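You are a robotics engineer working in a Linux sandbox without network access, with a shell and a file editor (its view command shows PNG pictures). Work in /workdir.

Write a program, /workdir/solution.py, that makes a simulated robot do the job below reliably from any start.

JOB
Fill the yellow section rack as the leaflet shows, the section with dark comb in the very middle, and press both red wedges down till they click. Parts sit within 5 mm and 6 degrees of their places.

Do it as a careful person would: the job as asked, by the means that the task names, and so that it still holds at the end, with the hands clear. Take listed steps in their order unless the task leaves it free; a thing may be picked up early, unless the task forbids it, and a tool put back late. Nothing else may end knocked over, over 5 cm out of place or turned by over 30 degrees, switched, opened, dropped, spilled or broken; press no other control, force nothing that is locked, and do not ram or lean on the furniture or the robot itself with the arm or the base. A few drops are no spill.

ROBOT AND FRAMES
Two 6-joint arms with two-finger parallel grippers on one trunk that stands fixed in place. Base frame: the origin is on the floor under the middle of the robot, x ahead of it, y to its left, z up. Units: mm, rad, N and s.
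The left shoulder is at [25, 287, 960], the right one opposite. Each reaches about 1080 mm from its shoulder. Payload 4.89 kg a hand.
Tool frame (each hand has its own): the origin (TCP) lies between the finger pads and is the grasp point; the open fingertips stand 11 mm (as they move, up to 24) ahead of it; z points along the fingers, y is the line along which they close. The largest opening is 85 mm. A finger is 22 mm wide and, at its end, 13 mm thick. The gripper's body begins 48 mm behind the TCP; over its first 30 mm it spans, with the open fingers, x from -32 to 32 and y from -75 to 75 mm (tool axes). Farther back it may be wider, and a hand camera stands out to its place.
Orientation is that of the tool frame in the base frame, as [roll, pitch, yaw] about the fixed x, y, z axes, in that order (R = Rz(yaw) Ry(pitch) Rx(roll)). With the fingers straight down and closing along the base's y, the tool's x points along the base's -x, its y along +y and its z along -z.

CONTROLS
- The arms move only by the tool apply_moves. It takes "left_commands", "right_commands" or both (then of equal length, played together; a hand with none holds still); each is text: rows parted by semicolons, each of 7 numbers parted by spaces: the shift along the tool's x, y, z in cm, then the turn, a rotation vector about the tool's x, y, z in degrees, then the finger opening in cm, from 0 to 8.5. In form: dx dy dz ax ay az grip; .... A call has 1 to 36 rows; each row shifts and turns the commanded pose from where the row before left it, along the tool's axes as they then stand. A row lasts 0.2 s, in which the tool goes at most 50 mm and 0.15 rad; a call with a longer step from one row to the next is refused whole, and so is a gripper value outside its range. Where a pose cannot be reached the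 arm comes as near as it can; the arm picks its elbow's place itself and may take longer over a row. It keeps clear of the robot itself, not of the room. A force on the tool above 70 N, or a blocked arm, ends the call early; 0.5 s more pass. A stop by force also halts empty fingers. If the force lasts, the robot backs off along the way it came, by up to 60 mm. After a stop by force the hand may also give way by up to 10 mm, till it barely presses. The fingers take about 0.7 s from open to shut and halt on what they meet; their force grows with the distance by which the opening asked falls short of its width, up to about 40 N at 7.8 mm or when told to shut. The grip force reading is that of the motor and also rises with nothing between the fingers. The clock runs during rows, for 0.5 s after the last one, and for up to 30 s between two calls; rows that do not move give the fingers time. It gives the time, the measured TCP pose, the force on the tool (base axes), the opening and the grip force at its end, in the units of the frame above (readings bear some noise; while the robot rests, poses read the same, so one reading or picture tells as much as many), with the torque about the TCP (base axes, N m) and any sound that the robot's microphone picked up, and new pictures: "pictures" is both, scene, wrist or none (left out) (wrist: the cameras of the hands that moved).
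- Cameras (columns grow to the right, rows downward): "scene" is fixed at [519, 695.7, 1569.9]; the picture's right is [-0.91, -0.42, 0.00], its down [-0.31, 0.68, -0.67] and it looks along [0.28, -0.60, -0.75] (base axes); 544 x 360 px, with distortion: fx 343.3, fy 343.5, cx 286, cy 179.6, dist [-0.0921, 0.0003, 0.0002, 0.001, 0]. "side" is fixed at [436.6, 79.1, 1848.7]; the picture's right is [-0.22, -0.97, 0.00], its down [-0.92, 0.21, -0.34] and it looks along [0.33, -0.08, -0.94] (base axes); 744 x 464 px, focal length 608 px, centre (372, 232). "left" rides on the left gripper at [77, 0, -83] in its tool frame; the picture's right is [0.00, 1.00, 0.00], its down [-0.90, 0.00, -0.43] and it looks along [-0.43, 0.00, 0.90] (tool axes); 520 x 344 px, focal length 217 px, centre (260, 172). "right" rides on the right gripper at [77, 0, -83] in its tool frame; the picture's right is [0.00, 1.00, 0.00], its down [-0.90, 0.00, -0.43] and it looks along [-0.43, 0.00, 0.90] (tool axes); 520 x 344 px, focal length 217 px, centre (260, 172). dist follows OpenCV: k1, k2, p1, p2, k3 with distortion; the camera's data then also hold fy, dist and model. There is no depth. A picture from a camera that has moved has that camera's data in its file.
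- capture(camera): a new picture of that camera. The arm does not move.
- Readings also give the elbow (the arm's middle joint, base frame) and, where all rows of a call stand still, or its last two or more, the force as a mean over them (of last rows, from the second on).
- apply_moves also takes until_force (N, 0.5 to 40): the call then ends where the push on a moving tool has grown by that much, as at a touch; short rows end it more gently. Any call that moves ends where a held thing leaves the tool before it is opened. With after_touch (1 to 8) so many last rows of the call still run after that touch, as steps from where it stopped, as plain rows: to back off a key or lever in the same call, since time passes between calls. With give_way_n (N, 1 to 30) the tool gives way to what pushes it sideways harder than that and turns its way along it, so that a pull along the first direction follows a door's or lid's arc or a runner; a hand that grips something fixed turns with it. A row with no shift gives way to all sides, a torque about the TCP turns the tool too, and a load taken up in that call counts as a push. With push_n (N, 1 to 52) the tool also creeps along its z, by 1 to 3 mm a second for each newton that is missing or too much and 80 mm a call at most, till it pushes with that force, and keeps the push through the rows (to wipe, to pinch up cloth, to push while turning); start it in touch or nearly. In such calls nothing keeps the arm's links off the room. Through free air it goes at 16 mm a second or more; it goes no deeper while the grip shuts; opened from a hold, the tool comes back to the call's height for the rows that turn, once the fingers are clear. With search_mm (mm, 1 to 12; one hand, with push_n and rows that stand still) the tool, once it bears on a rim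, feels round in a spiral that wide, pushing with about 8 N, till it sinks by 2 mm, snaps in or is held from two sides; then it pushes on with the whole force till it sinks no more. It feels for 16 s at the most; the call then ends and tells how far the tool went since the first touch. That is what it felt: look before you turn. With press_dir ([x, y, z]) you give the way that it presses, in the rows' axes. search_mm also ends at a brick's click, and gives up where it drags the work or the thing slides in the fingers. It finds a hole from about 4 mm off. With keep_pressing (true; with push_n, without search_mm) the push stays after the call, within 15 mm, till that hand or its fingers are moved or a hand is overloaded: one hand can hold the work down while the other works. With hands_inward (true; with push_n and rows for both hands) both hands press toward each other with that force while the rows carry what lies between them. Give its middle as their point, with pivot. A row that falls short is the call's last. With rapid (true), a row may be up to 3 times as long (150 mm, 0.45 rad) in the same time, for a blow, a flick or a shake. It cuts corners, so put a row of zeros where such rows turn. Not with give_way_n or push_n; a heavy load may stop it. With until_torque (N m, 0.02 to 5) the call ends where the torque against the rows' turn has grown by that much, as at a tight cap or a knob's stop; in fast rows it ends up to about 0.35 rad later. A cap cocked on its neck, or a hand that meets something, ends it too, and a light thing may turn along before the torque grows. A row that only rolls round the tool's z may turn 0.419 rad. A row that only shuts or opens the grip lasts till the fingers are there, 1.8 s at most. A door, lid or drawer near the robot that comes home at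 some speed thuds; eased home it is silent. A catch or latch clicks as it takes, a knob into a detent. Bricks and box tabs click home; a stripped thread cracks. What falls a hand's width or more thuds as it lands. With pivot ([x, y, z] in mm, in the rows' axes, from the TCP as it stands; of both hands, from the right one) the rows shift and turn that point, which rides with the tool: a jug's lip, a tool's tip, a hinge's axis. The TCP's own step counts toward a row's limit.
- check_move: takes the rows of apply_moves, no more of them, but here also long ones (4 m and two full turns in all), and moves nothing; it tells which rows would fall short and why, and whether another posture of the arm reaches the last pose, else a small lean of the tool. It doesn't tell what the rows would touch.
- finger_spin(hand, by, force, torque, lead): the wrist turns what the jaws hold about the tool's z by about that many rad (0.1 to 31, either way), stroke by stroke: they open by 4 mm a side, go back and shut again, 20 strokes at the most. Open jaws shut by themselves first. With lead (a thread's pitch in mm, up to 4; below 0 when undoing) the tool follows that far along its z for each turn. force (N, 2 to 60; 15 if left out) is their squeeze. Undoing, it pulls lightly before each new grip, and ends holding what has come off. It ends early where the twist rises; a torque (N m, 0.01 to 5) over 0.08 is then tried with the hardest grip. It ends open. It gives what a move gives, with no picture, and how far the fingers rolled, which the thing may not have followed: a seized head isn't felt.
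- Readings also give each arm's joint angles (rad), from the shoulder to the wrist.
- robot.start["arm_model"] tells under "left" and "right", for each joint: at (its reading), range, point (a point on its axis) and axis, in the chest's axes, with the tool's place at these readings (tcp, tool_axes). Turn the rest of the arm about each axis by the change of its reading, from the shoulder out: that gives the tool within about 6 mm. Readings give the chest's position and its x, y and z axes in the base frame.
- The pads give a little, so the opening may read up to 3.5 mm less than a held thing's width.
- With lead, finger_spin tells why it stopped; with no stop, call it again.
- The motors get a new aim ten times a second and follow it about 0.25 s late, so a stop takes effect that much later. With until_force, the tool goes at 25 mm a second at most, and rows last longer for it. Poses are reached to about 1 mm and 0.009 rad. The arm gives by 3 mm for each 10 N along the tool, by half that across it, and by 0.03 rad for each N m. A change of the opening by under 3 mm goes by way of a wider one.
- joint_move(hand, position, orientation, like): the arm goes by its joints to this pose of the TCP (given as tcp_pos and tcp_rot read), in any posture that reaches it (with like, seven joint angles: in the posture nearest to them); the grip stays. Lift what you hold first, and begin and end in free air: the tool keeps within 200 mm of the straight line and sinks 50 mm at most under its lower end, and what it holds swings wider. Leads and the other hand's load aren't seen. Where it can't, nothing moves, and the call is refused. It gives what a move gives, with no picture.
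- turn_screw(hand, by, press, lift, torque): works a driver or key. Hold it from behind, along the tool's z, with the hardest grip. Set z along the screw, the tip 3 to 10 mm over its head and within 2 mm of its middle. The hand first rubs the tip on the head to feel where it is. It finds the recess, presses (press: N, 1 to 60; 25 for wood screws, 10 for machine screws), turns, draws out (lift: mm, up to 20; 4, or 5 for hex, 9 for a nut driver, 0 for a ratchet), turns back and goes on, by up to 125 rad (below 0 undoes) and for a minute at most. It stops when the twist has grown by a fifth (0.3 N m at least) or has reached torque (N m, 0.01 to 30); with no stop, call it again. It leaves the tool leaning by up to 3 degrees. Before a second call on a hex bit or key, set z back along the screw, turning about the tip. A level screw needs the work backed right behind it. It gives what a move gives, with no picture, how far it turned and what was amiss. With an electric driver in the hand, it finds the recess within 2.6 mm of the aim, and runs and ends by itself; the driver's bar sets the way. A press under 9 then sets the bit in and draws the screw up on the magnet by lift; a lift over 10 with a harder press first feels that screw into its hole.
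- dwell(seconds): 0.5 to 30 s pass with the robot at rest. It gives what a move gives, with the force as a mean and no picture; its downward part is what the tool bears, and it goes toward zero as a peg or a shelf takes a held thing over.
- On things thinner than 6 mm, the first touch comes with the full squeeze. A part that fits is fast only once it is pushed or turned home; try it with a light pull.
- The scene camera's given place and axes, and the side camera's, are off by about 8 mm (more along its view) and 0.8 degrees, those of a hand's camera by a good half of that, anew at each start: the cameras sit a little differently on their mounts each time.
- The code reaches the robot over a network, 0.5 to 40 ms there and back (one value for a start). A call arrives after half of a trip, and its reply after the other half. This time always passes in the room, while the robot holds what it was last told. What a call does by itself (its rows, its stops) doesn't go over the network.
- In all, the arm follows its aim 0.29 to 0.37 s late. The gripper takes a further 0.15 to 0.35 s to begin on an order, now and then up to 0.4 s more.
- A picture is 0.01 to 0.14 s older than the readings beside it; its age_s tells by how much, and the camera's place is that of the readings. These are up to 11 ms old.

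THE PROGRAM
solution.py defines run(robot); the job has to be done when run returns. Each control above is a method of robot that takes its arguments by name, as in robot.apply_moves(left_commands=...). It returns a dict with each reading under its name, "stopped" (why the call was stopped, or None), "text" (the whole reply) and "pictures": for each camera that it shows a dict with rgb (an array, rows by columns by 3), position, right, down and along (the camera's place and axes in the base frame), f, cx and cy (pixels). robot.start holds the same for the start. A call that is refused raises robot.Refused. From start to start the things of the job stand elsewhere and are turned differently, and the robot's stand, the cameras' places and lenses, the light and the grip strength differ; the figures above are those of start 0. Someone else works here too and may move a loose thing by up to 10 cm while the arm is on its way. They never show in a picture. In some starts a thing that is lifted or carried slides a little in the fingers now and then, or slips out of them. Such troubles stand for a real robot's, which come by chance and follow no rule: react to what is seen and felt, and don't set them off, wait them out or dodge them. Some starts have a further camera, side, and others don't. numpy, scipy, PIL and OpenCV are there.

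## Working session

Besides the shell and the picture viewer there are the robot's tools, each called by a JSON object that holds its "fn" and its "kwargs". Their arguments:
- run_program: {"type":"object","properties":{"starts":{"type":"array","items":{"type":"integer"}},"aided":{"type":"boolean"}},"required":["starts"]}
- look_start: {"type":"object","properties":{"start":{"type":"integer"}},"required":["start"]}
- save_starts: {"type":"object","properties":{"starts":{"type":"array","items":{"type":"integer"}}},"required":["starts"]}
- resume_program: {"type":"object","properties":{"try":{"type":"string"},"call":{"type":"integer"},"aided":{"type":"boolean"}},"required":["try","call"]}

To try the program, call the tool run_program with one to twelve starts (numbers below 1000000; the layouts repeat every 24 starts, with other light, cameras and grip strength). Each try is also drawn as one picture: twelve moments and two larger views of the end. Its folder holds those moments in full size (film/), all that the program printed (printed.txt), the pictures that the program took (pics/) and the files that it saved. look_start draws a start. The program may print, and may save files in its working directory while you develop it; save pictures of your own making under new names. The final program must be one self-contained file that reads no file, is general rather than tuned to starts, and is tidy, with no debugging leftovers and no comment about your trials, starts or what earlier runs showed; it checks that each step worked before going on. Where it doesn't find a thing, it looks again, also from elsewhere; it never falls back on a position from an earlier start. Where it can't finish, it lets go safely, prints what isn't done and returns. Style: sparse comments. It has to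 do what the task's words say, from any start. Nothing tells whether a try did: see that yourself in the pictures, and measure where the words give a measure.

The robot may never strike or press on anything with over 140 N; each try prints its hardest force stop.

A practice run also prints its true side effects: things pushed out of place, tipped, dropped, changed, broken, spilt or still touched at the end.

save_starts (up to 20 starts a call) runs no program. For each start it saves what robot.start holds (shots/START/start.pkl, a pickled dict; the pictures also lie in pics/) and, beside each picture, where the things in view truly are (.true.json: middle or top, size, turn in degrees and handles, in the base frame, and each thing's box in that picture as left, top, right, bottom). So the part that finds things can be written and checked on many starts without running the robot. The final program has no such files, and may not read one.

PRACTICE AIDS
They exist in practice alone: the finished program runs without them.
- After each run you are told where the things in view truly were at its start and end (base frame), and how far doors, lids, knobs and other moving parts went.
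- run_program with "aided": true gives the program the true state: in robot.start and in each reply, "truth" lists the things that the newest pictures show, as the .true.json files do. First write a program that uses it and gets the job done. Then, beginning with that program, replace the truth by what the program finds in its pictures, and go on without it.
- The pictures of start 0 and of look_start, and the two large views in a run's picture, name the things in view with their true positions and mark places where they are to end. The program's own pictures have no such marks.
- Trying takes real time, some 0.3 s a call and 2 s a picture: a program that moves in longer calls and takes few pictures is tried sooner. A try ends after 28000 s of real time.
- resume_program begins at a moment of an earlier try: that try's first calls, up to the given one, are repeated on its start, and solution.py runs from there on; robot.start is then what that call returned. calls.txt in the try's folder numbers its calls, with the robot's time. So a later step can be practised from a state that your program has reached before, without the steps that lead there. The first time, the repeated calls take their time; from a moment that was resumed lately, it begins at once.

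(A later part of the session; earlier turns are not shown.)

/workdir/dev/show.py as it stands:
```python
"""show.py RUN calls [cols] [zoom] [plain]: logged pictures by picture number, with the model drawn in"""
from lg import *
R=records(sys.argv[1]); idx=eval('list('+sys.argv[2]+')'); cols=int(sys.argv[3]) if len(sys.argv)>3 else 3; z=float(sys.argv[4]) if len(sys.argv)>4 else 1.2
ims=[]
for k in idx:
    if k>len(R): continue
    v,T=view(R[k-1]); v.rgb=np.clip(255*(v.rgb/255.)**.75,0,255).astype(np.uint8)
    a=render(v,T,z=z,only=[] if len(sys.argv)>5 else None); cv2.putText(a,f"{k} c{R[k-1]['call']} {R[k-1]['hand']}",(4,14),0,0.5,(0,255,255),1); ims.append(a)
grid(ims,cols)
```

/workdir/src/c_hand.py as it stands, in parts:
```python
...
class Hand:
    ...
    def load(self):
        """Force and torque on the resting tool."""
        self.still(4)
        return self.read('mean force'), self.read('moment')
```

```bash
cd /workdir; cat src/e_job.py; cat dev/trace.py
```

```text
# ---------------------------------------------------------------- the job

OUTERMOST_WRIST = -530.0
DEPTH = {SECTION: 12, SEPARATOR: 15, FOLLOWER: 13, WEDGE: 18}
OPENING = {SECTION: 53, SEPARATOR: 18, FOLLOWER: 27, WEDGE: 62}
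CLEARANCE = {SECTION: 22, SEPARATOR: 45, FOLLOWER: 45, WEDGE: 25}
SECTION.grip_width, WEDGE.grip_width = 43, 46
TRIES = 6


class Job(Scene):

    # ------------------------------------------------------------ picking up

    def grasps(self, thing, hand):
        """Hand poses in the thing's frame, with their costs."""
        shape, s = thing.shape, hand.side
        tip = fingertip(shape.grip_width)
        if shape is WEDGE:
            options = [(0, 180, 0, 0)]
        elif shape is SECTION:
            options = [(0, s * 90, pitch, abs(pitch)) for pitch in range(-24, 25, 4)]
        else:
            options = [(s * along, s * 270, pitch, along / 2.5 + pitch)
                       for along in range(30, 131, 10) for pitch in range(15, 46, 5)]
        return [(cost, tool((0, along, -DEPTH[shape]), heading, pitch) @ frame((0, 0, -tip)))
                for along, heading, pitch, cost in options]

    def best_grasp(self, thing, slot):
        """The cheapest grasp that reaches both the thing and its place and keeps the wrist off the wall."""
        choices = []
        for hand in self.free_hands():
            across = 0.1 * max(-hand.side * thing.at[1], 0)
            for cost, grasp in self.grasps(thing, hand):
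                there = thing.pose @ grasp
                spare = min(hand.spare(shifted(there, 15 * UP)),
                            hand.spare(self.rack.pose @ shifted(slot.seat @ grasp, 125 * UP)))
                outside = OUTERMOST_WRIST - hand.wrist(there)[1][1]
                choices.append((cost + across + 20 * max(12 - spare, 0) + 2 * max(outside, 0), spare, hand, grasp))
        _, spare, hand, grasp = min(choices, key=lambda choice: choice[0])
        note('grasp', hand.name, thing, round(spare, 1), np.round(grasp[:3, 3]), np.round(180 - tilt_of(grasp)))
        if spare < 1:
            raise Trouble(f'a {thing.shape.name} is out of reach')
        return hand, grasp

    def choose(self, slot):
        """The nearest fitting thing; sections come from their slot's side, or from the side that has more to spare."""
        things = [t for t in self.loose if t.shape is slot.shape and t.dark == slot.dark]
        if slot.shape is SECTION and not any(t.dark for t in self.loose + self.placed):
            raise Trouble('the section with dark comb was not found')
        if not things:
            raise Trouble(f'no {slot.shape.name} was found')
        if slot.shape is not SECTION:
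            return min(things, key=lambda t: t.at[0])
        side = slot.at[1]
        if slot.rank == 1:
            side = sum(np.sign(t.at[1] - self.rack.at[1]) for t in things) + 0.5
            side -= sum(np.sign(s.at[1]) for s in self.slots if s.shape is SECTION and s.rank != 1 and not s.thing)
        things.sort(key=lambda t: (side * (t.at[1] - self.rack.at[1]) < 0, t.at[0]))
        return things[(slot.tries - 1) // 2 % len(things)]

    def approach(self, thing, slot):
        """Hovers over the thing until it is seen right where it was thought to be."""
        for _ in range(5):
            hand, grasp = self.best_grasp(thing, slot)
            self.park(self.other(hand))
            hand.grip, before = OPENING[thing.shape], thing.pose
            views = [self.look(hand, hand.raised(thing.pose @ grasp, 55))]
            if thing.shape in BOARDS:
                if not self.confirm(thing, views) or norm(thing.at - before[:3, 3]) > 6 * slot.tries:
                    raise Trouble(f'a {thing.shape.name} is not where it was')
            elif not self.relocate(thing, views):
                hand.grip = 85
                spot = (min(thing.at[0], 820), np.clip(thing.at[1], -360, 480), 1010)
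                views = [self.look(hand, hand.raised(tool(spot, heading, 12), 0))
                         for heading in (hand.side * 90, 180, hand.side * 270)]
                if not self.relocate(thing, views):
                    raise Trouble(f'a {thing.shape.name} is not where it was')
                continue
            if norm(thing.at - before[:3, 3]) < 6 and abs(yaw_of(inv(before) @ thing.pose)) < 4:
                return hand, grasp
        raise Trouble(f'a {thing.shape.name} keeps changing its place')

    def grip(self, hand, thing, grasp):
        target, shape = thing.pose @ grasp, thing.shape
        above = shifted(target, (DEPTH[shape] + 8) * UP)
        hand.move(above, step=12)
        hand.align(target)
        hand.aim((0, 0, 0), above[:3, 3], within=(0.8, 0.8, 3))
        if hand.shift(target[:3, 3] - hand.pose[:3, 3], step=3, until_force=5):
            raise Trouble(f'the fingers met something beside a {shape.name}')
        hand.aim((0, 0, 0), target[:3, 3], within=(1, 1, 1), tries=2)
        hand.fingers(0)
        if abs(hand.opening - shape.grip_width) > 1.5 + 0.08 * shape.grip_width:
            hand.fingers(OPENING[shape])
            raise Trouble(f'the fingers did not close on a {shape.name}')
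        hand.held, hand.hold = thing, inv(hand.pose) @ thing.pose
        hand.hold[1, 3] -= carry(hand.hold, (0, 0, -DEPTH[shape]))[1]

    def lift(self, hand):
        """Draws the held thing straight up until it is above everything else."""
        start, foot = hand.pose, hand.pose @ hand.hold @ frame((0, 0, -hand.held.shape.size[2]))
        rise = max(self.rise_to_clear(hand, 14), 0)
        hand.move(*(hand.raised(start, min(height, rise), foot) for height in (10, 24)), step=5)
        if rise > 24:
            hand.move(*(hand.raised(start, min(height, rise), foot) for height in (50, 80, 105, rise)), step=25)

    def fetch(self, slot):
        thing = self.choose(slot)
        hand, grasp = self.approach(thing, slot)
        self.grip(hand, thing, grasp)
        self.loose.remove(thing)
        thing.home, slot.carrier = thing.pose, hand
        self.lift(hand)

    def take_out(self, slot):
        """Takes a part that stands amiss out of the rack again; the rear finger has the least room."""
        thing = slot.thing
        self.things()
        hand, grasp = self.best_grasp(thing, slot)
        self.park(self.other(hand))
        hand.grip = OPENING[thing.shape]
        views = [self.look(hand, hand.raised(thing.pose @ grasp, 55))]
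        if thing.shape is SECTION and not (self.find_rack(views) and self.measure(thing, views)):
            raise Trouble('a section in the rack cannot be made out')
        self.grip(hand, thing, shifted(grasp, (-3 * (thing.shape is SECTION), 0, 0)))
        slot.thing, slot.carrier = None, hand
        self.lift(hand)

    # ------------------------------------------------------------ moving what is held

    def hand_for(self, hand, seat):
        return self.rack.pose @ seat @ inv(hand.hold)

    def put(self, hand, point, target, within=(0.5, 0.5, 1.0)):
        """Brings a point of the held thing to a place in the rack."""
        hand.aim(carry(hand.hold, point), carry(self.rack.pose, target), self.rack.pose[:3, :3], within)

    def where(self, hand, point):
        return carry(self.local(hand.pose @ hand.hold), point)

    def sink(self, hand, point, height, step, force):
        """Lowers a point of the held thing to a height; returns whether something stopped it."""
        return bool(hand.shift((height - self.where(hand, point)[2]) * UP, step=step, until_force=force))

    def rise_to_clear(self, hand, clearance):
        _, long, high = hand.held.shape.size
        return SECTION_TOP + clearance - self.where(hand, [(0, -long / 2, -high), (0, long / 2, -high)])[:, 2].min()

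    def ferry(self, hand, pose):
        """Carries the held thing to a pose, passing high over whatever lies on the way."""
        shape, target = hand.held.shape, pose @ inv(hand.hold)
        line = (target - hand.pose)[:3, 3] * (1, 1, 0)
        way = []
        if norm(line) > 30:
            self.park(self.other(hand))
            high = RACK.top + SECTION_TOP + CLEARANCE[shape] + shape.size[2]
            way = [hand.raised(shifted(hand.pose, line * 15 / norm(line)), self.rise_to_clear(hand, CLEARANCE[shape])),
                   hand.raised(target, high - pose[2, 3])]
        hand.move(*way, hand.raised(target, 0), step=30)

    def check_hold(self, hand, view, wide=True):
        """Measures how the held thing sits in the fingers."""
        thing, others = hand.held, self.things()
        if thing.shape in BOARDS:
            freedom = (0.2 * wide, 10, 10, 5, 0.1 * wide, 0.05 * wide)
            pinch = frame(carry(inv(hand.hold), (0, 0, 12)))
            guesses = [pinch @ frame(turn=(turn, 0, 0)) @ inv(pinch) for turn in (3, -3, 6, -6, 11, -11)]
            guesses += [frame((0, 0, -6))] + [frame((0, k * y, 0)) for y in range(12, 61, 12) for k in (1, -1)] * wide
        else:
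            freedom = (3, 6, 6, 5, 1.5, 1)
            guesses = [frame((0, 0, z), (turn, 0, 0)) for z in (-4, 0) for turn in (0, -6, 6)]
        best_fit(thing, guesses, freedom, [view], others, 0.84, (9, 6, 4, 2.5, 1.5))
        if thing.support < 0.45:
            raise Trouble(f'the held {thing.shape.name} cannot be made out')
        return inv(hand.pose) @ thing.pose

    def hover(self, hand, x, y):
        """Holds the thing over a place in the rack, and measures the rack and the hold there."""
        shape = hand.held.shape
        for _ in range(6):
            before, hold = self.rack.pose, hand.hold
            self.ferry(hand, self.rack.pose @ frame((x, y, SECTION_TOP + 14 + shape.size[2])))
            views = [self.look(hand)]
            if shape in BOARDS:
                views.append(self.side_view(self.other(hand), x))
            if not self.find_rack(views) or norm(self.local(before)[:3, 3]) > 8 or abs(yaw_of(self.local(before))) > 3:
                continue
            if shape in BOARDS:
                fit({self.rack: (1, 0.3, 0, 0, 0, 0.3)}, views[:1], self.things(), (2, 1.5))
            hand.hold = self.check_hold(hand, views[-1])
            change = inv(hold) @ hand.hold
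            if norm(change[:3, 3]) < 6 and norm(turn_of(change)) < 3:
                return
        raise Trouble(f'the {shape.name} does not keep its place over the rack')

    def let_go(self, hand):
        shape, hand.held = hand.held.shape, None
        hand.fingers(hand.opening + (6 if shape is SECTION else 9))
        hand.move(hand.raised(hand.pose, 55), step=20)

    def insert(self, slot):
        """Puts the held thing into its place and measures how it stands there."""
        hand, thing = slot.carrier, slot.carrier.held
        if slot.shape in BOARDS and self.other(hand).held:
            raise Trouble('no hand is free to watch the board')
        lower = {SECTION: self.lower_section, WEDGE: self.lower_wedge}.get(slot.shape, self.lower_board)
        for attempt in range(5 if slot.shape in BOARDS else 2):
            if lower(hand, slot, attempt):
                break
            note('RETRY', slot.name)
            hand.shift(self.rise_to_clear(hand, 12) * UP, step=6)
        else:
            raise Trouble(f'the {slot.name} does not go into its place')
        slot.thing, slot.carrier, thing.seat = thing, None, slot.seat
        self.let_go(hand)
        views = [self.look(looker) for looker in (self.hands if slot.shape in BOARDS else [hand])]
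        if not (self.find_rack(views) and self.measure(thing, views)):
            self.check_rack()

    # ------------------------------------------------------------ sections

    def lower_section(self, hand, slot, attempt):
        """Lowers the section clear of its neighbours and sidles it into its place.

        It leans forward on its front edge, so that the rear finger finds room beside the row behind.
        """
        toe, (x, y, _), toward = np.array([-23.5, 0, -108]), slot.at, slot.toward
        if slot.rank:
            beside = toward * self.slots[self.slots.index(slot) - 1].thing.seat[1, 3]
            y = toward * (max(beside - 108.4, 0) if slot.rank == 1 else max((beside - 217.5) / 2, -108.6))
        lean = 0 if x > 50 else 5.5
        aside = -toward * (4 + 3 * attempt)
        self.hover(hand, x - 3, y + hand.side * 90 * (slot.rank == 1))
        x += toe[0]

        def pose(height):
            return self.hand_for(hand, frame((x - 3, y + aside, height), (0, -lean, 0)) @ frame(-toe))

        hand.move(pose(SECTION_TOP + 12), step=20)
        hand.align(pose(0))
        self.put(hand, toe, (x - 3, y + aside, SECTION_TOP + 12), (1, 1, 3))
        if slot.rank == 2:
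            if self.sink(hand, toe, 7, 3, 3):
                return False
            self.put(hand, toe, (x - 3, y, 6), (1, 0.4, 2))
        if self.sink(hand, toe, -83, 4, 3):
            if self.where(hand, toe)[2] > -8 or self.sink(hand, toe, -83, 4, 6):
                return False
        self.put(hand, toe, (x, y, -84), (0.4, 0.5, 1.5))
        self.sink(hand, toe, -95, 1, 2.5)
        note('toe', np.round(self.where(hand, toe), 1))
        return True

    # ------------------------------------------------------------ boards and wedges

    def bearing(self, hand, point, unloaded):
        """The upward force on a point of the held thing."""
        force, moment = (now - before for now, before in zip(hand.load(), unloaded))
        lever = np.cross(hand.pose[:3, :3] @ carry(hand.hold, point), UP) / 1000
        return (force[2] / 0.3 ** 2 + moment @ lever / 0.03 ** 2) / (1 / 0.3 ** 2 + lever @ lever / 0.03 ** 2)

    def feel_in(self, hand, point, unloaded, touch):
        """Sinks a corner of the held board below the rim; while it bears on the rim, sweeps for the groove."""
        sweep = [0.7 * (-1) ** leg for leg in range(4) for _ in range(2 * leg + 2)]
        for _ in range(40):
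            force = self.bearing(hand, point, unloaded)
            note('feel', round(force, 2), np.round(self.where(hand, point), 2).tolist())
            if force < touch:
                if self.where(hand, point)[2] < -3.5:
                    return True
                hand.shift(-2 * UP, step=1)
            elif sweep:
                hand.shift(self.rack.pose[:3, 0] * sweep.pop(0), step=0.35)
            else:
                break
        return False

    def has_slid(self, hand, corners):
        """Whether the other hand's camera sees the board's corners higher or lower than they should be."""
        hold = self.check_hold(hand, self.look(self.other(hand)), wide=False)
        change = carry(hand.pose @ hold, corners) - carry(hand.pose @ hand.hold, corners)
        note('slide', np.round(change, 1).tolist())
        if abs(change[:, 2]).max() < 2.2:
            return False
        hand.hold = hold
        return True

    def lower_board(self, hand, slot, attempt):
        """Leads the end far from the hand into the rack first, then the other."""
        shape, s = slot.shape, hand.side
        nudge = ((0, 0), (0, 0), (0.6, 1.2), (-0.6, -1.2), (0, 0))[attempt]
        x, y, half = slot.at[0] + nudge[0], nudge[1], shape.size[1] / 2
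        corners = far, near = np.array([(0, -s * half, -shape.size[2]), (0, s * half, -shape.size[2])])
        slant = 1.5 if shape is SEPARATOR else 0.8
        row = min(carry(t.seat, (-23.5, end, 0))[0] for t in self.placed if t.shape is SECTION for end in (-54, 54))
        back = max(4, x + shape.size[0] / 2 + 3 - row)

        def pose(back, height, turn):
            return self.hand_for(hand, frame((x - back, y - s * half, height), (s * turn, 0, 0)) @ frame(-far))

        self.hover(hand, x - back - 2, 0)
        hand.move(pose(back, SECTION_TOP + 6, slant), step=10)
        hand.align(pose(back, 0, slant), 0.3)
        self.put(hand, far, (x - back, y - s * half, SECTION_TOP + 6), (1, 1, 3))
        unloaded = hand.load()
        if self.sink(hand, far, 5, 3, 3) or self.has_slid(hand, corners):
            return False
        self.put(hand, far, (x, y - s * half, 2), (0.25, 0.7, 1))
        if not self.feel_in(hand, far, unloaded, 0.45) or self.has_slid(hand, corners):
            return False
        self.put(hand, near, (x, y + s * half, min(self.where(hand, near)[2], 2)), (0.25, 1, 1))
        if not self.feel_in(hand, near, unloaded, 0.8) or self.has_slid(hand, corners):
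            return False
        hand.move(pose(0, self.where(hand, far)[2] - 3, 0), step=2, until_force=5)
        tips = carry(inv(hand.hold), [(side, 0, fingertip(hand.opening)) for side in (-11, 11)])
        lowest = tips[self.where(hand, tips)[:, 2].argmin()]
        for _ in range(2):
            if not self.sink(hand, lowest, SECTION_TOP + 2, 4, 5):
                break
        return self.where(hand, lowest)[2] < SECTION_TOP + 10

    def lower_wedge(self, hand, slot, attempt):
        tip, (x, y, _) = (0, 0, -96), slot.at
        self.hover(hand, x, y)
        hand.move(self.hand_for(hand, shifted(slot.seat, 80 * UP)), step=10)
        hand.align(self.hand_for(hand, slot.seat))
        self.put(hand, tip, (x, y, 7), (0.5, 0.4, 1))
        if self.sink(hand, tip, -25, 3, 8):
            return False
        hand.heard = ''
        self.sink(hand, (0, 0, 0), WEDGE_TOP + 8, 3, 12)
        self.sink(hand, (0, 0, 0), WEDGE_TOP - 4, 1, 10)
        slot.clicked = hand.clicked()
        return True

    # ------------------------------------------------------------ putting things right

    def poke(self, start, way, force):
        """Pushes with shut fingertips from a point in the rack along a way; returns whether that clicked."""
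        hand = min(self.free_hands(), key=lambda h: -h.side * start[1])
        self.park(self.other(hand))
        pose = self.rack.pose @ tool(start, hand.side * 90) @ frame((0, 0, -fingertip(0)))
        above = shifted(pose, max(SECTION_TOP + 15 - start[2], 5) * UP)
        way = self.rack.pose[:3, :3] @ way
        hand.grip, hand.heard = 0, ''
        self.travel(hand, shifted(above, 40 * UP))
        hand.move(above, step=12)
        hand.aim((0, 0, 0), above[:3, 3], within=(0.8, 0.8, 3))
        if not hand.shift(pose[:3, 3] - hand.pose[:3, 3], step=4, until_force=4):
            hand.shift(way, step=1, until_force=force)
            hand.shift(-5 * way / norm(way))
        hand.shift(above[:3, 3] + 40 * UP - hand.pose[:3, 3], step=12)
        return hand.clicked()

    def press(self, slot):
        shape, rises = slot.shape, self.offsets(slot)[:, 2]
        along = {SECTION: 25, WEDGE: 0}.get(shape, 109) * np.sign(rises[1] - rises[0]) * (np.ptp(rises) > 3)
        spot = carry(slot.thing.seat, ((shape.size[0] / 2 - 12.5) * (shape in BOARDS), along, 0))
        if self.poke(spot + 8 * UP, (slot.at[2] - spot[2] - 12) * UP, 22 if shape is WEDGE else 6):
            slot.clicked = True

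    def shove(self, slot):
        """Pushes a section along its row from the empty place beside it."""
        x, y = slot.thing.seat[:2, 3]
        self.poke(np.array([x - 3, y - slot.toward * 72, -18]), (0, slot.at[1] - y + slot.toward * 7.5, 0), 2.5)

    def remedy(self, slot):
        """What is to be done next at a place, if anything."""
        fault = self.fault(slot)
        if fault == 'missing':
            return self.insert if slot.carrier else self.fetch
        if not fault or slot.tries >= TRIES:
            return None
        if fault == 'off to the side':
            return None if self.slots[self.slots.index(slot) + 1].thing else self.shove
        if fault == 'not down' and (slot.tries < TRIES - 2 or slot.shape is WEDGE or self.shut_in(slot)):
            return self.press
        return None if self.shut_in(slot) else self.take_out

    def serve(self, slot):
        slot.tries += 1
        if not slot.thing and slot.tries > TRIES:
            raise GivenUp(f'the {slot.name} could not be put in')
        if slot.thing:
            self.check_rack()
        step = self.remedy(slot)
        note('STEP', slot.name, self.fault(slot), step and step.__name__, slot.tries)
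        if step:
            step(slot)
        if step in (self.fetch, self.take_out):
            self.insert(slot)
        elif step in (self.press, self.shove):
            self.check_rack()

    def recover(self):
        """Gets the hands clear, and finds out anew what is where."""
        lost = []
        for slot in self.slots:
            hand = slot.carrier
            if hand:
                try:
                    hand.still(3)
                    self.lift(hand)
                except Slipped:
                    if (abs(self.local(hand.pose)[:2, 3]) < (120, 200)).all():
                        lost.append((slot, hand.held))
                    slot.carrier = hand.held = None
        for hand in self.free_hands():
            hand.move(hand.raised(hand.pose, np.clip(TABLE + 190 - hand.pose[2, 3], 0, 120)), step=20)
        views = self.check_rack()
        for slot, thing in lost:
            slot.thing, thing.seat = thing, slot.seat
            if not self.measure(thing, views) or thing.support < 0.75:
                slot.thing = None
        if not any(hand.held for hand in self.hands):
            self.resurvey()

    def work(self):
        self.survey()
        troubles, shaken, checked = 0, False, False
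        while True:
            try:
                if shaken:
                    self.recover()
                    shaken = False
                slot = next((s for s in self.slots if self.remedy(s)), None)
                if slot:
                    self.serve(slot)
                elif checked:
                    return
                else:
                    self.check_rack()
                checked = not slot
            except (Trouble, self.robot.Refused) as trouble:
                note('TROUBLE', trouble)
                troubles, shaken = troubles + 1, True
                if troubles > 14:
                    raise GivenUp(str(trouble)) from trouble

    def put_back(self, hand):
        """Sets a held thing down where it came from."""
        home = hand.held.home
        self.lift(hand)
        self.ferry(hand, shifted(home, (RACK.top + SECTION_TOP + 14 - TABLE) * UP))
        hand.move(shifted(home, 30 * UP) @ inv(hand.hold), step=10, until_force=5)
        hand.move(shifted(home, -3 * UP) @ inv(hand.hold), step=2, until_force=3)
        self.let_go(hand)

    def finish(self):
        for hand in self.hands:
            for step in [self.put_back] * bool(hand.held) + [self.park]:
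                try:
                    step(hand)
                except (Trouble, self.robot.Refused) as trouble:
                    print(f'The {hand.name} hand: {trouble}.')
                    if isinstance(trouble, Slipped):
                        hand.held = None
        undone = [f'{slot.name} {self.fault(slot)}' for slot in self.slots if self.fault(slot)]
        print('Not done: ' + '; '.join(undone) + '.' if undone else 'The rack is filled and both wedges have clicked.')


def run(robot):
    job = Job(robot)
    try:
        job.work()
    except (GivenUp, Trouble, robot.Refused) as reason:
        print(f'Stopped: {reason}.')
    job.finish()
    note(' ' * 2500)
import pickle, os
def _f(a):
    if isinstance(a, Thing): return f"<{a.shape.name}{'*' if a.dark else ''} {_f(a.pose)} sup={a.support:.2f}/{a.seen}>"
    if isinstance(a, np.ndarray) and a.shape == (4, 4): return f"{np.round(a[:3,3],1).tolist()}{np.round(turn_of(a),2).tolist()}"
    return str(a).replace('np.float64', '')
def note(*a): print(' '.join(_f(x) for x in a), flush=True)
def trace(hand, rows, options, reply):
    p = hand.pose; n = hand.name; _S['calls'] += 1
    extra = {k: v for k, v in reply.items() if 'sound' in k or 'heard' in k}
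    print(f"   [{_S['calls']} {n[0]} t={reply['clock']:.1f} n={len(rows)} {options.get('until_force') or ''} p={np.round(p[:3,3],1).tolist()} r={np.round(turn_of(p @ inv(HOME)),2).tolist()} F={reply[n+'_ft_force']} M={reply[n+'_moment']} w={hand.opening} {(reply['stopped'] or '')[:100]} {extra or ''}]", flush=True)
_S = dict(calls=0, n=0)
def record(scene, hand, picture):
    _S['calls'] += 1; _S['n'] += 1
    print(f"   [{_S['calls']} picture {_S['n']} {hand.name}]")
    T = scene.things() if scene.rack else []
    d = dict(pic={k: v for k, v in picture.items() if k != 'rgb'}, jpg=cv2.imencode('.png', picture['rgb'])[1], hand=hand.name, call=_S['calls'],
             hands={h.name: dict(pose=h.pose, opening=h.opening, mount=h.mount, bias=h.bias, grip=h.grip, base=h.base, hold=h.hold, held=T.index(h.held) if h.held else None) for h in scene.hands},
             things=[dict(name=t.shape.name, pose=t.pose, dark=t.dark, seat=t.seat, kind='placed' if t in scene.placed else 'loose' if t in scene.loose else '') for t in T])
    with open('log.pkl', 'ab') as f: pickle.dump(d, f)
```

```bash
cd /workdir; ls runs | tail -12; ls runs/017_start3; grep -n -B12 -A6 "left the fingers" runs/017_start3/printed.txt | cut -c1-260 | head -60
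```

```text
016_start5
016_start6
016_start8
016_start9
017_start10
017_start11
017_start13
017_start14
017_start3
017_start6
017_start8
017_start9
calls.txt
film
film.png
log.pkl
pics
printed.txt
solution.py
484-  fits [(0.96)] 140 [-2.2, 1.0, -1.5][1.21, -1.24, -0.03]
485-seated section 0.96 140 [10.9, -108.1, 16.5][1.21, -1.24, -0.03]
486-STEP section 2 of row 2 missing fetch 1
487-grasp right <section* [666.7, -387.8, 848.0][0.0, 0.0, 19.7] sup=0.94/367> 77.2 [ 0.  0. 10.] 0.0
488-   [320 r t=488.9 n=10  p=[665.9, -386.9, 915.9] r=[0.03, 0.27, 109.47] F=[-0.4, -0.1, -0.1] M=[-0.02, 0.03, 0.0] w=53.6  ]
489-   [321 picture 48 right]
490-confirm 1 <section* [665.1, -387.2, 848.0][0.0, 0.0, 19.69] sup=0.99/125>
491-   [322 r t=490.8 n=5  p=[665.2, -387.3, 877.6] r=[0.02, 0.02, 109.93] F=[-0.1, 0.1, 0.1] M=[-0.03, 0.01, -0.01] w=53.6  ]
492-   [323 r t=492.9 n=7 5 p=[665.1, -387.2, 856.6] r=[-0.06, -0.09, 109.93] F=[0.5, 0.7, -0.1] M=[0.02, -0.03, -0.04] w=53.6  ]
493-   [324 r t=493.8 n=1  p=[665.9, -387.8, 858.2] r=[0.02, 0.02, 109.93] F=[-0.1, -0.7, -0.4] M=[0.0, -0.01, 0.01] w=53.6  ]
494-   [325 r t=495.9 n=2  p=[665.6, -387.8, 858.3] r=[0.02, 0.02, 109.93] F=[-0.7, 0.9, 0.2] M=[-0.03, -0.02, 0.01] w=43.0  ]
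495-   [326 r t=498.5 n=6  p=[665.6, -386.9, 882.1] r=[0.02, 0.02, 109.93] F=[0.8, 0.0, 0.0] M=[0.01, 0.0, 0.01] w=0.0 stopped in row 6 (right hand): the held thing left the tool; the commanded pose is now the measured  ]
496:TROUBLE the section left the fingers
497-   [327 r t=499.8 n=3  p=[665.6, -386.9, 882.1] r=[0.02, 0.02, 109.93] F=[0.7, -0.3, -0.2] M=[0.01, 0.0, 0.0] w=0.0  ]
498-   [328 l t=500.9 n=2  p=[560.3, 380.7, 1048.4] r=[-0.09, 0.11, -0.02] F=[-0.2, 0.6, 0.4] M=[0.0, 0.0, 0.0] w=85.3  ]
499-   [329 r t=502.4 n=4  p=[666.3, -387.1, 929.9] r=[0.02, 0.02, 109.93] F=[0.2, 0.1, 0.1] M=[0.02, 0.01, -0.01] w=0.0  ]
500-   [330 r t=506.7 n=18  p=[560.3, -379.9, 1051.4] r=[-0.09, -0.17, 0.03] F=[-0.2, -1.3, -0.4] M=[-0.03, 0.01, -0.01] w=0.0  ]
501-   [331 l t=509.2 n=9  p=[601.6, 161.0, 999.6] r=[-7.56, -44.65, -17.81] F=[0.2, -0.5, 0.3] M=[0.01, 0.01, 0.03] w=85.3  ]
502-   [332 picture 49 left]
```

```bash
cd /workdir; for s in 8 14; do echo == $s; grep -n -B5 -A1 "left the fingers" runs/017_start$s/printed.txt | cut -c1-300; done; cat show.py 2>/dev/null | head -40; ls dev
```

```text
== 8
302-   [199 l t=378.3 n=1  p=[960.4, 97.6, 865.5] r=[-22.58, 17.85, 101.37] F=[-0.1, 0.0, -0.7] M=[0.02, 0.01, -0.01] w=18.5  ]
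303-   [200 l t=380.7 n=8 5 p=[959.3, 97.1, 841.7] r=[-22.58, 17.85, 101.37] F=[0.0, 0.0, 0.1] M=[0.0, 0.0, 0.01] w=18.5  ]
304-   [201 l t=382.4 n=2  p=[960.1, 97.0, 841.7] r=[-22.77, 17.61, 101.33] F=[0.7, 1.1, -0.5] M=[0.04, -0.13, 0.08] w=2.7  ]
305-   [202 l t=384.4 n=6  p=[959.8, 95.5, 865.5] r=[-22.43, 17.82, 101.38] F=[0.8, 0.4, -0.5] M=[0.01, 0.02, 0.02] w=2.7  ]
306-   [203 l t=386.4 n=8  p=[957.5, 96.7, 942.2] r=[-23.79, 16.09, 101.04] F=[0.3, -1.2, -1.4] M=[-0.09, 0.0, -0.05] w=0.4 stopped in row 8 (left hand): the held thing left the tool; the commanded pose is now the measured o ]
307:TROUBLE the separator left the fingers
308-   [204 l t=387.8 n=3  p=[957.2, 96.6, 942.6] r=[-23.87, 16.19, 100.92] F=[0.6, 0.4, -0.3] M=[0.02, 0.03, 0.03] w=0.4  ]
--
440-   [281 l t=539.4 n=7 5 p=[922.1, 337.7, 859.0] r=[0.08, -0.34, -86.21] F=[-0.1, -0.6, -0.5] M=[0.01, -0.02, 0.02] w=53.4  ]
441-   [282 l t=540.3 n=1  p=[921.9, 337.6, 857.3] r=[0.08, -0.34, -86.21] F=[-0.3, 0.3, 0.4] M=[-0.01, 0.02, 0.0] w=53.4  ]
442-   [283 l t=542.8 n=2  p=[922.0, 337.6, 857.4] r=[0.08, -0.34, -86.21] F=[0.4, 0.0, 0.3] M=[-0.01, 0.03, 0.0] w=43.0  ]
443-   [284 l t=544.7 n=6  p=[922.0, 338.6, 882.1] r=[0.08, -0.34, -86.21] F=[-0.1, 0.7, 0.0] M=[0.01, 0.01, -0.02] w=43.0  ]
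444-   [285 l t=547.1 n=7  p=[921.9, 335.8, 984.8] r=[-0.23, -0.21, -86.21] F=[-0.4, -0.3, -0.7] M=[0.01, -0.01, 0.02] w=0.0 stopped in row 7 (left hand): the held thing left the tool; the commanded pose is now the measured o ]
445:TROUBLE the section left the fingers
446-   [286 l t=548.4 n=3  p=[921.9, 335.8, 984.8] r=[-0.23, -0.21, -86.21] F=[-0.4, 0.2, 0.2] M=[0.05, 0.01, -0.01] w=0.0  ]
== 14
111-   [68 r t=143.9 n=7 5 p=[651.6, -264.3, 859.2] r=[-0.05, -0.53, 95.72] F=[0.7, 0.0, 0.0] M=[-0.03, 0.03, 0.01] w=53.1  ]
112-   [69 r t=144.8 n=1  p=[651.6, -264.3, 857.7] r=[-0.05, -0.53, 95.72] F=[0.8, 0.0, 0.5] M=[0.0, 0.0, 0.0] w=53.1  ]
113-   [70 r t=146.8 n=2  p=[651.5, -264.3, 857.8] r=[-0.05, -0.53, 95.72] F=[-0.7, 0.8, 2.2] M=[0.01, -0.05, 0.02] w=42.7  ]
114-   [71 r t=148.7 n=6  p=[651.7, -264.3, 880.8] r=[-0.05, -0.53, 95.72] F=[0.4, 0.6, -0.7] M=[0.01, 0.0, 0.03] w=42.7  ]
115-   [72 r t=151.2 n=7  p=[652.7, -264.0, 989.1] r=[0.17, -0.29, 95.72] F=[-0.3, -0.6, -0.5] M=[0.01, 0.0, 0.0] w=0.0 stopped in row 7 (right hand): the held thing left the tool; the commanded pose is now the measured  ]
116:TROUBLE the section left the fingers
117-   [73 r t=152.4 n=3  p=[652.7, -264.0, 989.1] r=[0.17, -0.29, 95.72] F=[0.4, 0.8, -0.2] M=[0.01, 0.0, -0.01] w=0.0  ]
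--
519-   [340 r t=578.5 n=7 5 p=[838.9, -299.0, 857.8] r=[-0.06, -0.17, 102.02] F=[-0.6, 0.0, 0.3] M=[0.0, 0.02, -0.05] w=53.2  ]
520-   [341 r t=580.6 n=2  p=[838.9, -299.0, 857.9] r=[-0.05, -0.27, 101.68] F=[0.3, 0.1, -1.0] M=[-0.04, 0.0, -0.01] w=42.7  ]
521-   [342 r t=582.5 n=6  p=[838.9, -298.9, 881.9] r=[-0.05, -0.27, 101.68] F=[0.3, -1.0, -0.5] M=[0.03, -0.03, 0.0] w=42.7  ]
522-   [343 r t=584.5 n=7  p=[838.6, -298.9, 987.4] r=[0.38, 0.16, 101.68] F=[0.2, 0.1, -0.1] M=[0.02, 0.04, 0.01] w=42.7  ]
523-   [344 r t=586.7 n=12  p=[740.8, -160.6, 995.7] r=[-0.3, -0.05, 96.92] F=[1.3, -0.5, 0.6] M=[0.01, -0.02, -0.04] w=0.0 stopped in row 9 (right hand): the held thing left the tool; the commanded pose is now the measured  {'heard': 'thud'}]
524:TROUBLE the section left the fingers
525-   [345 r t=587.9 n=3  p=[741.4, -161.5, 995.8] r=[-0.4, 0.04, 96.92] F=[0.7, -0.7, -1.0] M=[0.01, -0.01, -0.01] w=0.0  ]
_r.py
b1.py
base.py
e1.py
e2.py
e3.py
e4.py
e5.py
e6.py
e7.py
e8.py
ed.py
eh.py
ev.py
f1.py
f2.py
f3.py
fit.py
ik.py
lay.py
lg.py
mkres.py
mont.py
p1.pkl
s1.py
show.py
t0.py
t1.py
t2.py
t5.py
t6.py
trace.py
w1.py
w2.py
```

```bash
cd /workdir; for s in 3 10 14; do echo == $s; grep -E "^(feel|slide|RETRY|STEP (sep|foll)|TROUBLE)" runs/017_start$s/printed.txt | awk '{ if ($1=="feel") {gsub(/[\[\],]/,""); printf "%s@%.1f/%.1f ", $2,$3,$5} else print "\n" $0 }' | grep -v '^$' | cut -c1-600 | head -48; done
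```

```text
== 3
STEP separator after row 1 missing fetch 1
slide [[-0.0, 0.2, -0.1], [-0.0, 0.2, 0.1]]
-0.1@38.5/2.5 -0.13@38.9/0.2 0.01@39.3/-1.7 0.0@39.2/-3.3 0.02@39.2/-5.6 
slide [[0.0, -0.0, -0.3], [0.0, -0.0, -0.0]]
0.32@38.7/2.3 0.51@38.6/1.3 2.7@38.8/1.4 2.3@39.4/0.2 2.32@39.6/-0.4 1.36@39.4/-0.0 2.39@39.1/-0.4 1.55@39.1/-0.4 0.85@38.6/-0.3 0.79@37.7/-1.9 0.35@37.9/-2.4 0.26@38.1/-5.1 
slide [[0.0, -1.2, -3.6], [0.0, -1.0, 1.9]]
RETRY separator after row 1
slide [[0.0, -0.4, -0.6], [0.0, -0.4, -0.2]]
-0.23@38.6/1.6 0.12@39.9/0.7 1.1@39.8/0.4 0.92@39.8/0.3 1.25@40.3/0.3 1.26@39.9/-0.3 1.04@39.8/0.1 0.57@38.8/-0.1 0.72@38.8/-0.0 0.85@38.8/-0.5 0.86@38.8/-0.5 0.94@39.6/-0.9 0.86@40.9/-1.1 0.48@41.4/-1.2 0.71@41.4/-1.1 1.07@40.9/-1.3 0.65@40.6/-1.8 0.63@40.5/-1.9 0.34@39.7/-1.9 1.33@39.7/-1.8 1.39@39.2/-2.6 0.01@37.7/-4.8 
slide [[-0.0, 1.2, 2.9], [-0.0, 1.1, -2.3]]
RETRY separator after row 1
slide [[-0.0, 0.1, -0.2], [-0.0, 0.1, 0.1]]
0.01@39.9/1.4 -0.21@39.7/0.5 0.89@39.7/0.0 1.18@40.3/-0.0 0.74@40.9/-0.1 1.07@40.5/-0.0 1.39@39.6/-0.8 0.94@39.5/-0.7 0.93@38.9/-0.8 0.62@39.0/-0.9 0.71@39.0/-1.0 0.45@39.9/-1.4 1.37@39.7/-1.4 1.32@40.5/-1.8 1.08@41.4/-2.2 0.75@41.6/-2.5 1.07@41.5/-2.5 0.96@41.1/-2.6 0.78@40.0/-2.9 1.06@39.8/-2.7 0.82@39.3/-2.9 0.69@39.1/-3.0 0.11@37.4/-4.1 
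slide [[-0.0, 1.5, 3.5], [-0.0, 1.4, -2.2]]
RETRY separator after row 1
slide [[0.0, -0.2, -0.5], [0.0, -0.2, 0.1]]
-0.02@38.3/2.5 0.08@38.5/-0.2 0.01@39.2/-1.9 -0.1@39.0/-4.0 
slide [[-0.0, 0.0, -0.4], [-0.0, 0.1, 0.0]]
-0.09@38.2/1.9 -0.05@38.5/0.1 0.2@38.6/-1.6 -0.01@37.8/-2.6 0.14@38.0/-5.6 
slide [[-0.0, 0.1, -0.1], [-0.0, 0.1, -0.0]]
TROUBLE the section left the fingers
TROUBLE the section with dark comb was not found
TROUBLE the section with dark comb was not found
TROUBLE the section with dark comb was not found
TROUBLE the section with dark comb was not found
TROUBLE the section with dark comb was not found
== 10
STEP separator after row 1 missing fetch 1
slide [[-0.0, -0.1, -1.0], [-0.0, -0.0, -0.2]]
0.13@38.8/1.7 0.16@38.9/0.8 0.05@38.6/-1.9 -0.05@39.0/-4.2 
slide [[-0.0, -0.1, -0.9], [-0.0, -0.0, -0.2]]
-0.21@39.1/2.1 0.02@39.2/-0.2 -0.16@39.0/-2.4 -0.08@38.8/-4.2 
slide [[0.0, -0.1, -1.3], [-0.0, -0.1, -0.1]]
STEP separator after row 2 missing fetch 1
slide [[0.0, 0.1, 0.4], [0.0, 0.1, -0.2]]
0.01@-13.3/2.2 -0.15@-13.7/0.6 -0.16@-14.0/-1.2 -0.16@-13.9/-3.6 
slide [[-0.0, -0.1, 0.2], [-0.0, -0.1, -0.1]]
-0.06@-13.3/2.1 -0.12@-14.2/0.3 0.77@-13.7/-0.6 1.98@-13.6/-2.0 1.92@-13.6/-2.1 0.11@-12.6/-3.0 -0.16@-12.8/-5.3 
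slide [[-0.0, -1.1, -2.8], [-0.0, -1.0, 1.2]]
RETRY separator after row 2
slide [[0.0, 0.1, -0.6], [0.0, 0.2, -0.2]]
0.09@-13.8/2.4 0.22@-13.5/0.2 0.06@-12.9/-1.8 0.15@-13.9/-4.0 
slide [[0.0, 0.2, -0.5], [0.0, 0.2, -0.1]]
-0.1@-13.6/1.9 -0.34@-12.1/-0.4 -0.42@-12.5/-2.0 -0.29@-12.6/-3.7 
slide [[-0.0, -0.1, -0.7], [-0.0, -0.1, -0.3]]
STEP follower board after row 3 missing fetch 1
slide [[0.0, 0.3, -0.1], [0.0, 0.3, 0.3]]
0.03@-70.2/1.2 0.0@-70.3/-0.1 -0.1@-70.3/-2.7 -0.08@-70.9/-4.6 
slide [[-0.0, -0.5, -0.0], [-0.0, -0.5, 0.4]]
0.0@-70.3/1.2 -0.24@-69.5/-0.8 -0.08@-69.6/-2.2 -0.05@-69.8/-4.5 
slide [[0.0, 0.4, -0.1], [0.0, 0.4, 0.1]]
== 14
TROUBLE the section left the fingers
STEP separator after row 1 missing fetch 1
slide [[0.0, -0.6, -0.4], [0.0, -0.5, -0.7]]
-0.3@38.0/1.7 -0.46@38.4/-0.5 0.66@38.0/-0.5 0.59@38.0/-0.6 0.28@38.8/-0.9 0.68@38.7/-2.4 0.65@39.1/-2.4 0.34@38.2/-2.7 0.47@38.1/-4.2 0.4@37.4/-4.6 
slide [[0.1, -1.7, 4.4], [0.1, -1.6, -3.1]]
RETRY separator after row 1
slide [[-0.0, -0.0, -0.3], [-0.0, 0.0, -0.9]]
0.01@38.8/1.6 -0.05@38.8/-0.1 0.72@38.5/-1.2 0.52@39.1/-1.4 -0.19@40.3/-2.4 -0.21@40.4/-4.7 
slide [[0.1, -0.9, 1.2], [0.0, -0.8, -1.7]]
-0.09@38.8/2.0 -0.17@38.5/-0.0 0.11@38.6/-1.7 -0.04@38.9/-3.2 -0.05@38.9/-6.2 
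slide [[0.0, -0.6, 1.5], [0.0, -0.5, -0.7]]
STEP separator after row 2 missing fetch 1
slide [[0.0, -0.1, -0.4], [0.0, -0.1, 0.1]]
0.18@-13.3/2.4 0.26@-13.1/0.4 0.12@-12.9/-1.6 0.11@-13.2/-3.7 
slide [[0.0, -0.4, -0.3], [0.0, -0.4, 0.1]]
-0.09@-13.4/2.2 0.0@-14.4/0.2 -0.05@-14.3/-2.0 0.12@-14.1/-4.0 
slide [[0.0, -0.4, -0.9], [0.0, -0.4, 0.2]]
TROUBLE the section left the fingers
STEP follower board after row 3 missing fetch 1
slide [[0.1, -2.0, -0.2], [0.1, -2.0, 0.5]]
0.05@-69.4/2.1 -0.04@-69.4/0.7 0.03@-69.3/-1.5 -0.28@-69.2/-3.7 
slide [[0.1, -1.6, -0.0], [0.1, -1.6, -0.2]]
-0.16@-70.4/0.5 -0.12@-70.3/-0.9 0.11@-70.2/-2.9 -0.23@-70.1/-5.1 
slide [[0.1, -1.0, -0.2], [0.1, -1.0, -0.5]]
```

```bash
cd /workdir/dev; python3 show.py 017_start3 "[57,58,61]" 2 2 plain; python3 - <<'E'
import pickle
s=pickle.load(open('/workdir/shots/0/start.pkl','rb'))
for j in s['arm_model']['right']: print(j, s['arm_model']['right'][j])
E
```

```text
at [0.07051, -0.09774, 0.0, 1.73241, 1.6352, 1.56992, 0.07069]
range [[-2.96706, 2.96706], [-1.65806, 1.95477], [0.0, 0.0], [0.03491, 2.86234], [-1.15192, 4.76475], [-2.96706, 2.96706], [-3.05433, 3.05433]]
point [[60.0, -420.0, 0.0], [50.3, -282.3, 0.0], [50.3, -282.3, 0.0], [18.1, -415.9, 423.0], [408.3, -388.4, 398.0], [399.4, -261.7, 398.0], [499.2, -254.6, 298.0]]
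axis [[0.0, 0.0, 1.0], [-0.0704, 0.9975, 0.0], [0.0, 0.0, 0.0], [-0.0704, 0.9975, 0.0], [0.0704, -0.9975, 0.0], [-0.9975, -0.0704, -0.0006], [0.0005, 0.0008, -1.0]]
slides [False, False, False, False, False, False, False]
tcp [499.3, -254.5, 156.0]
tool_axes [[-1.0, 0.0003, -0.0005], [0.0003, 1.0, 0.0008], [0.0005, 0.0008, -1.0]]
```

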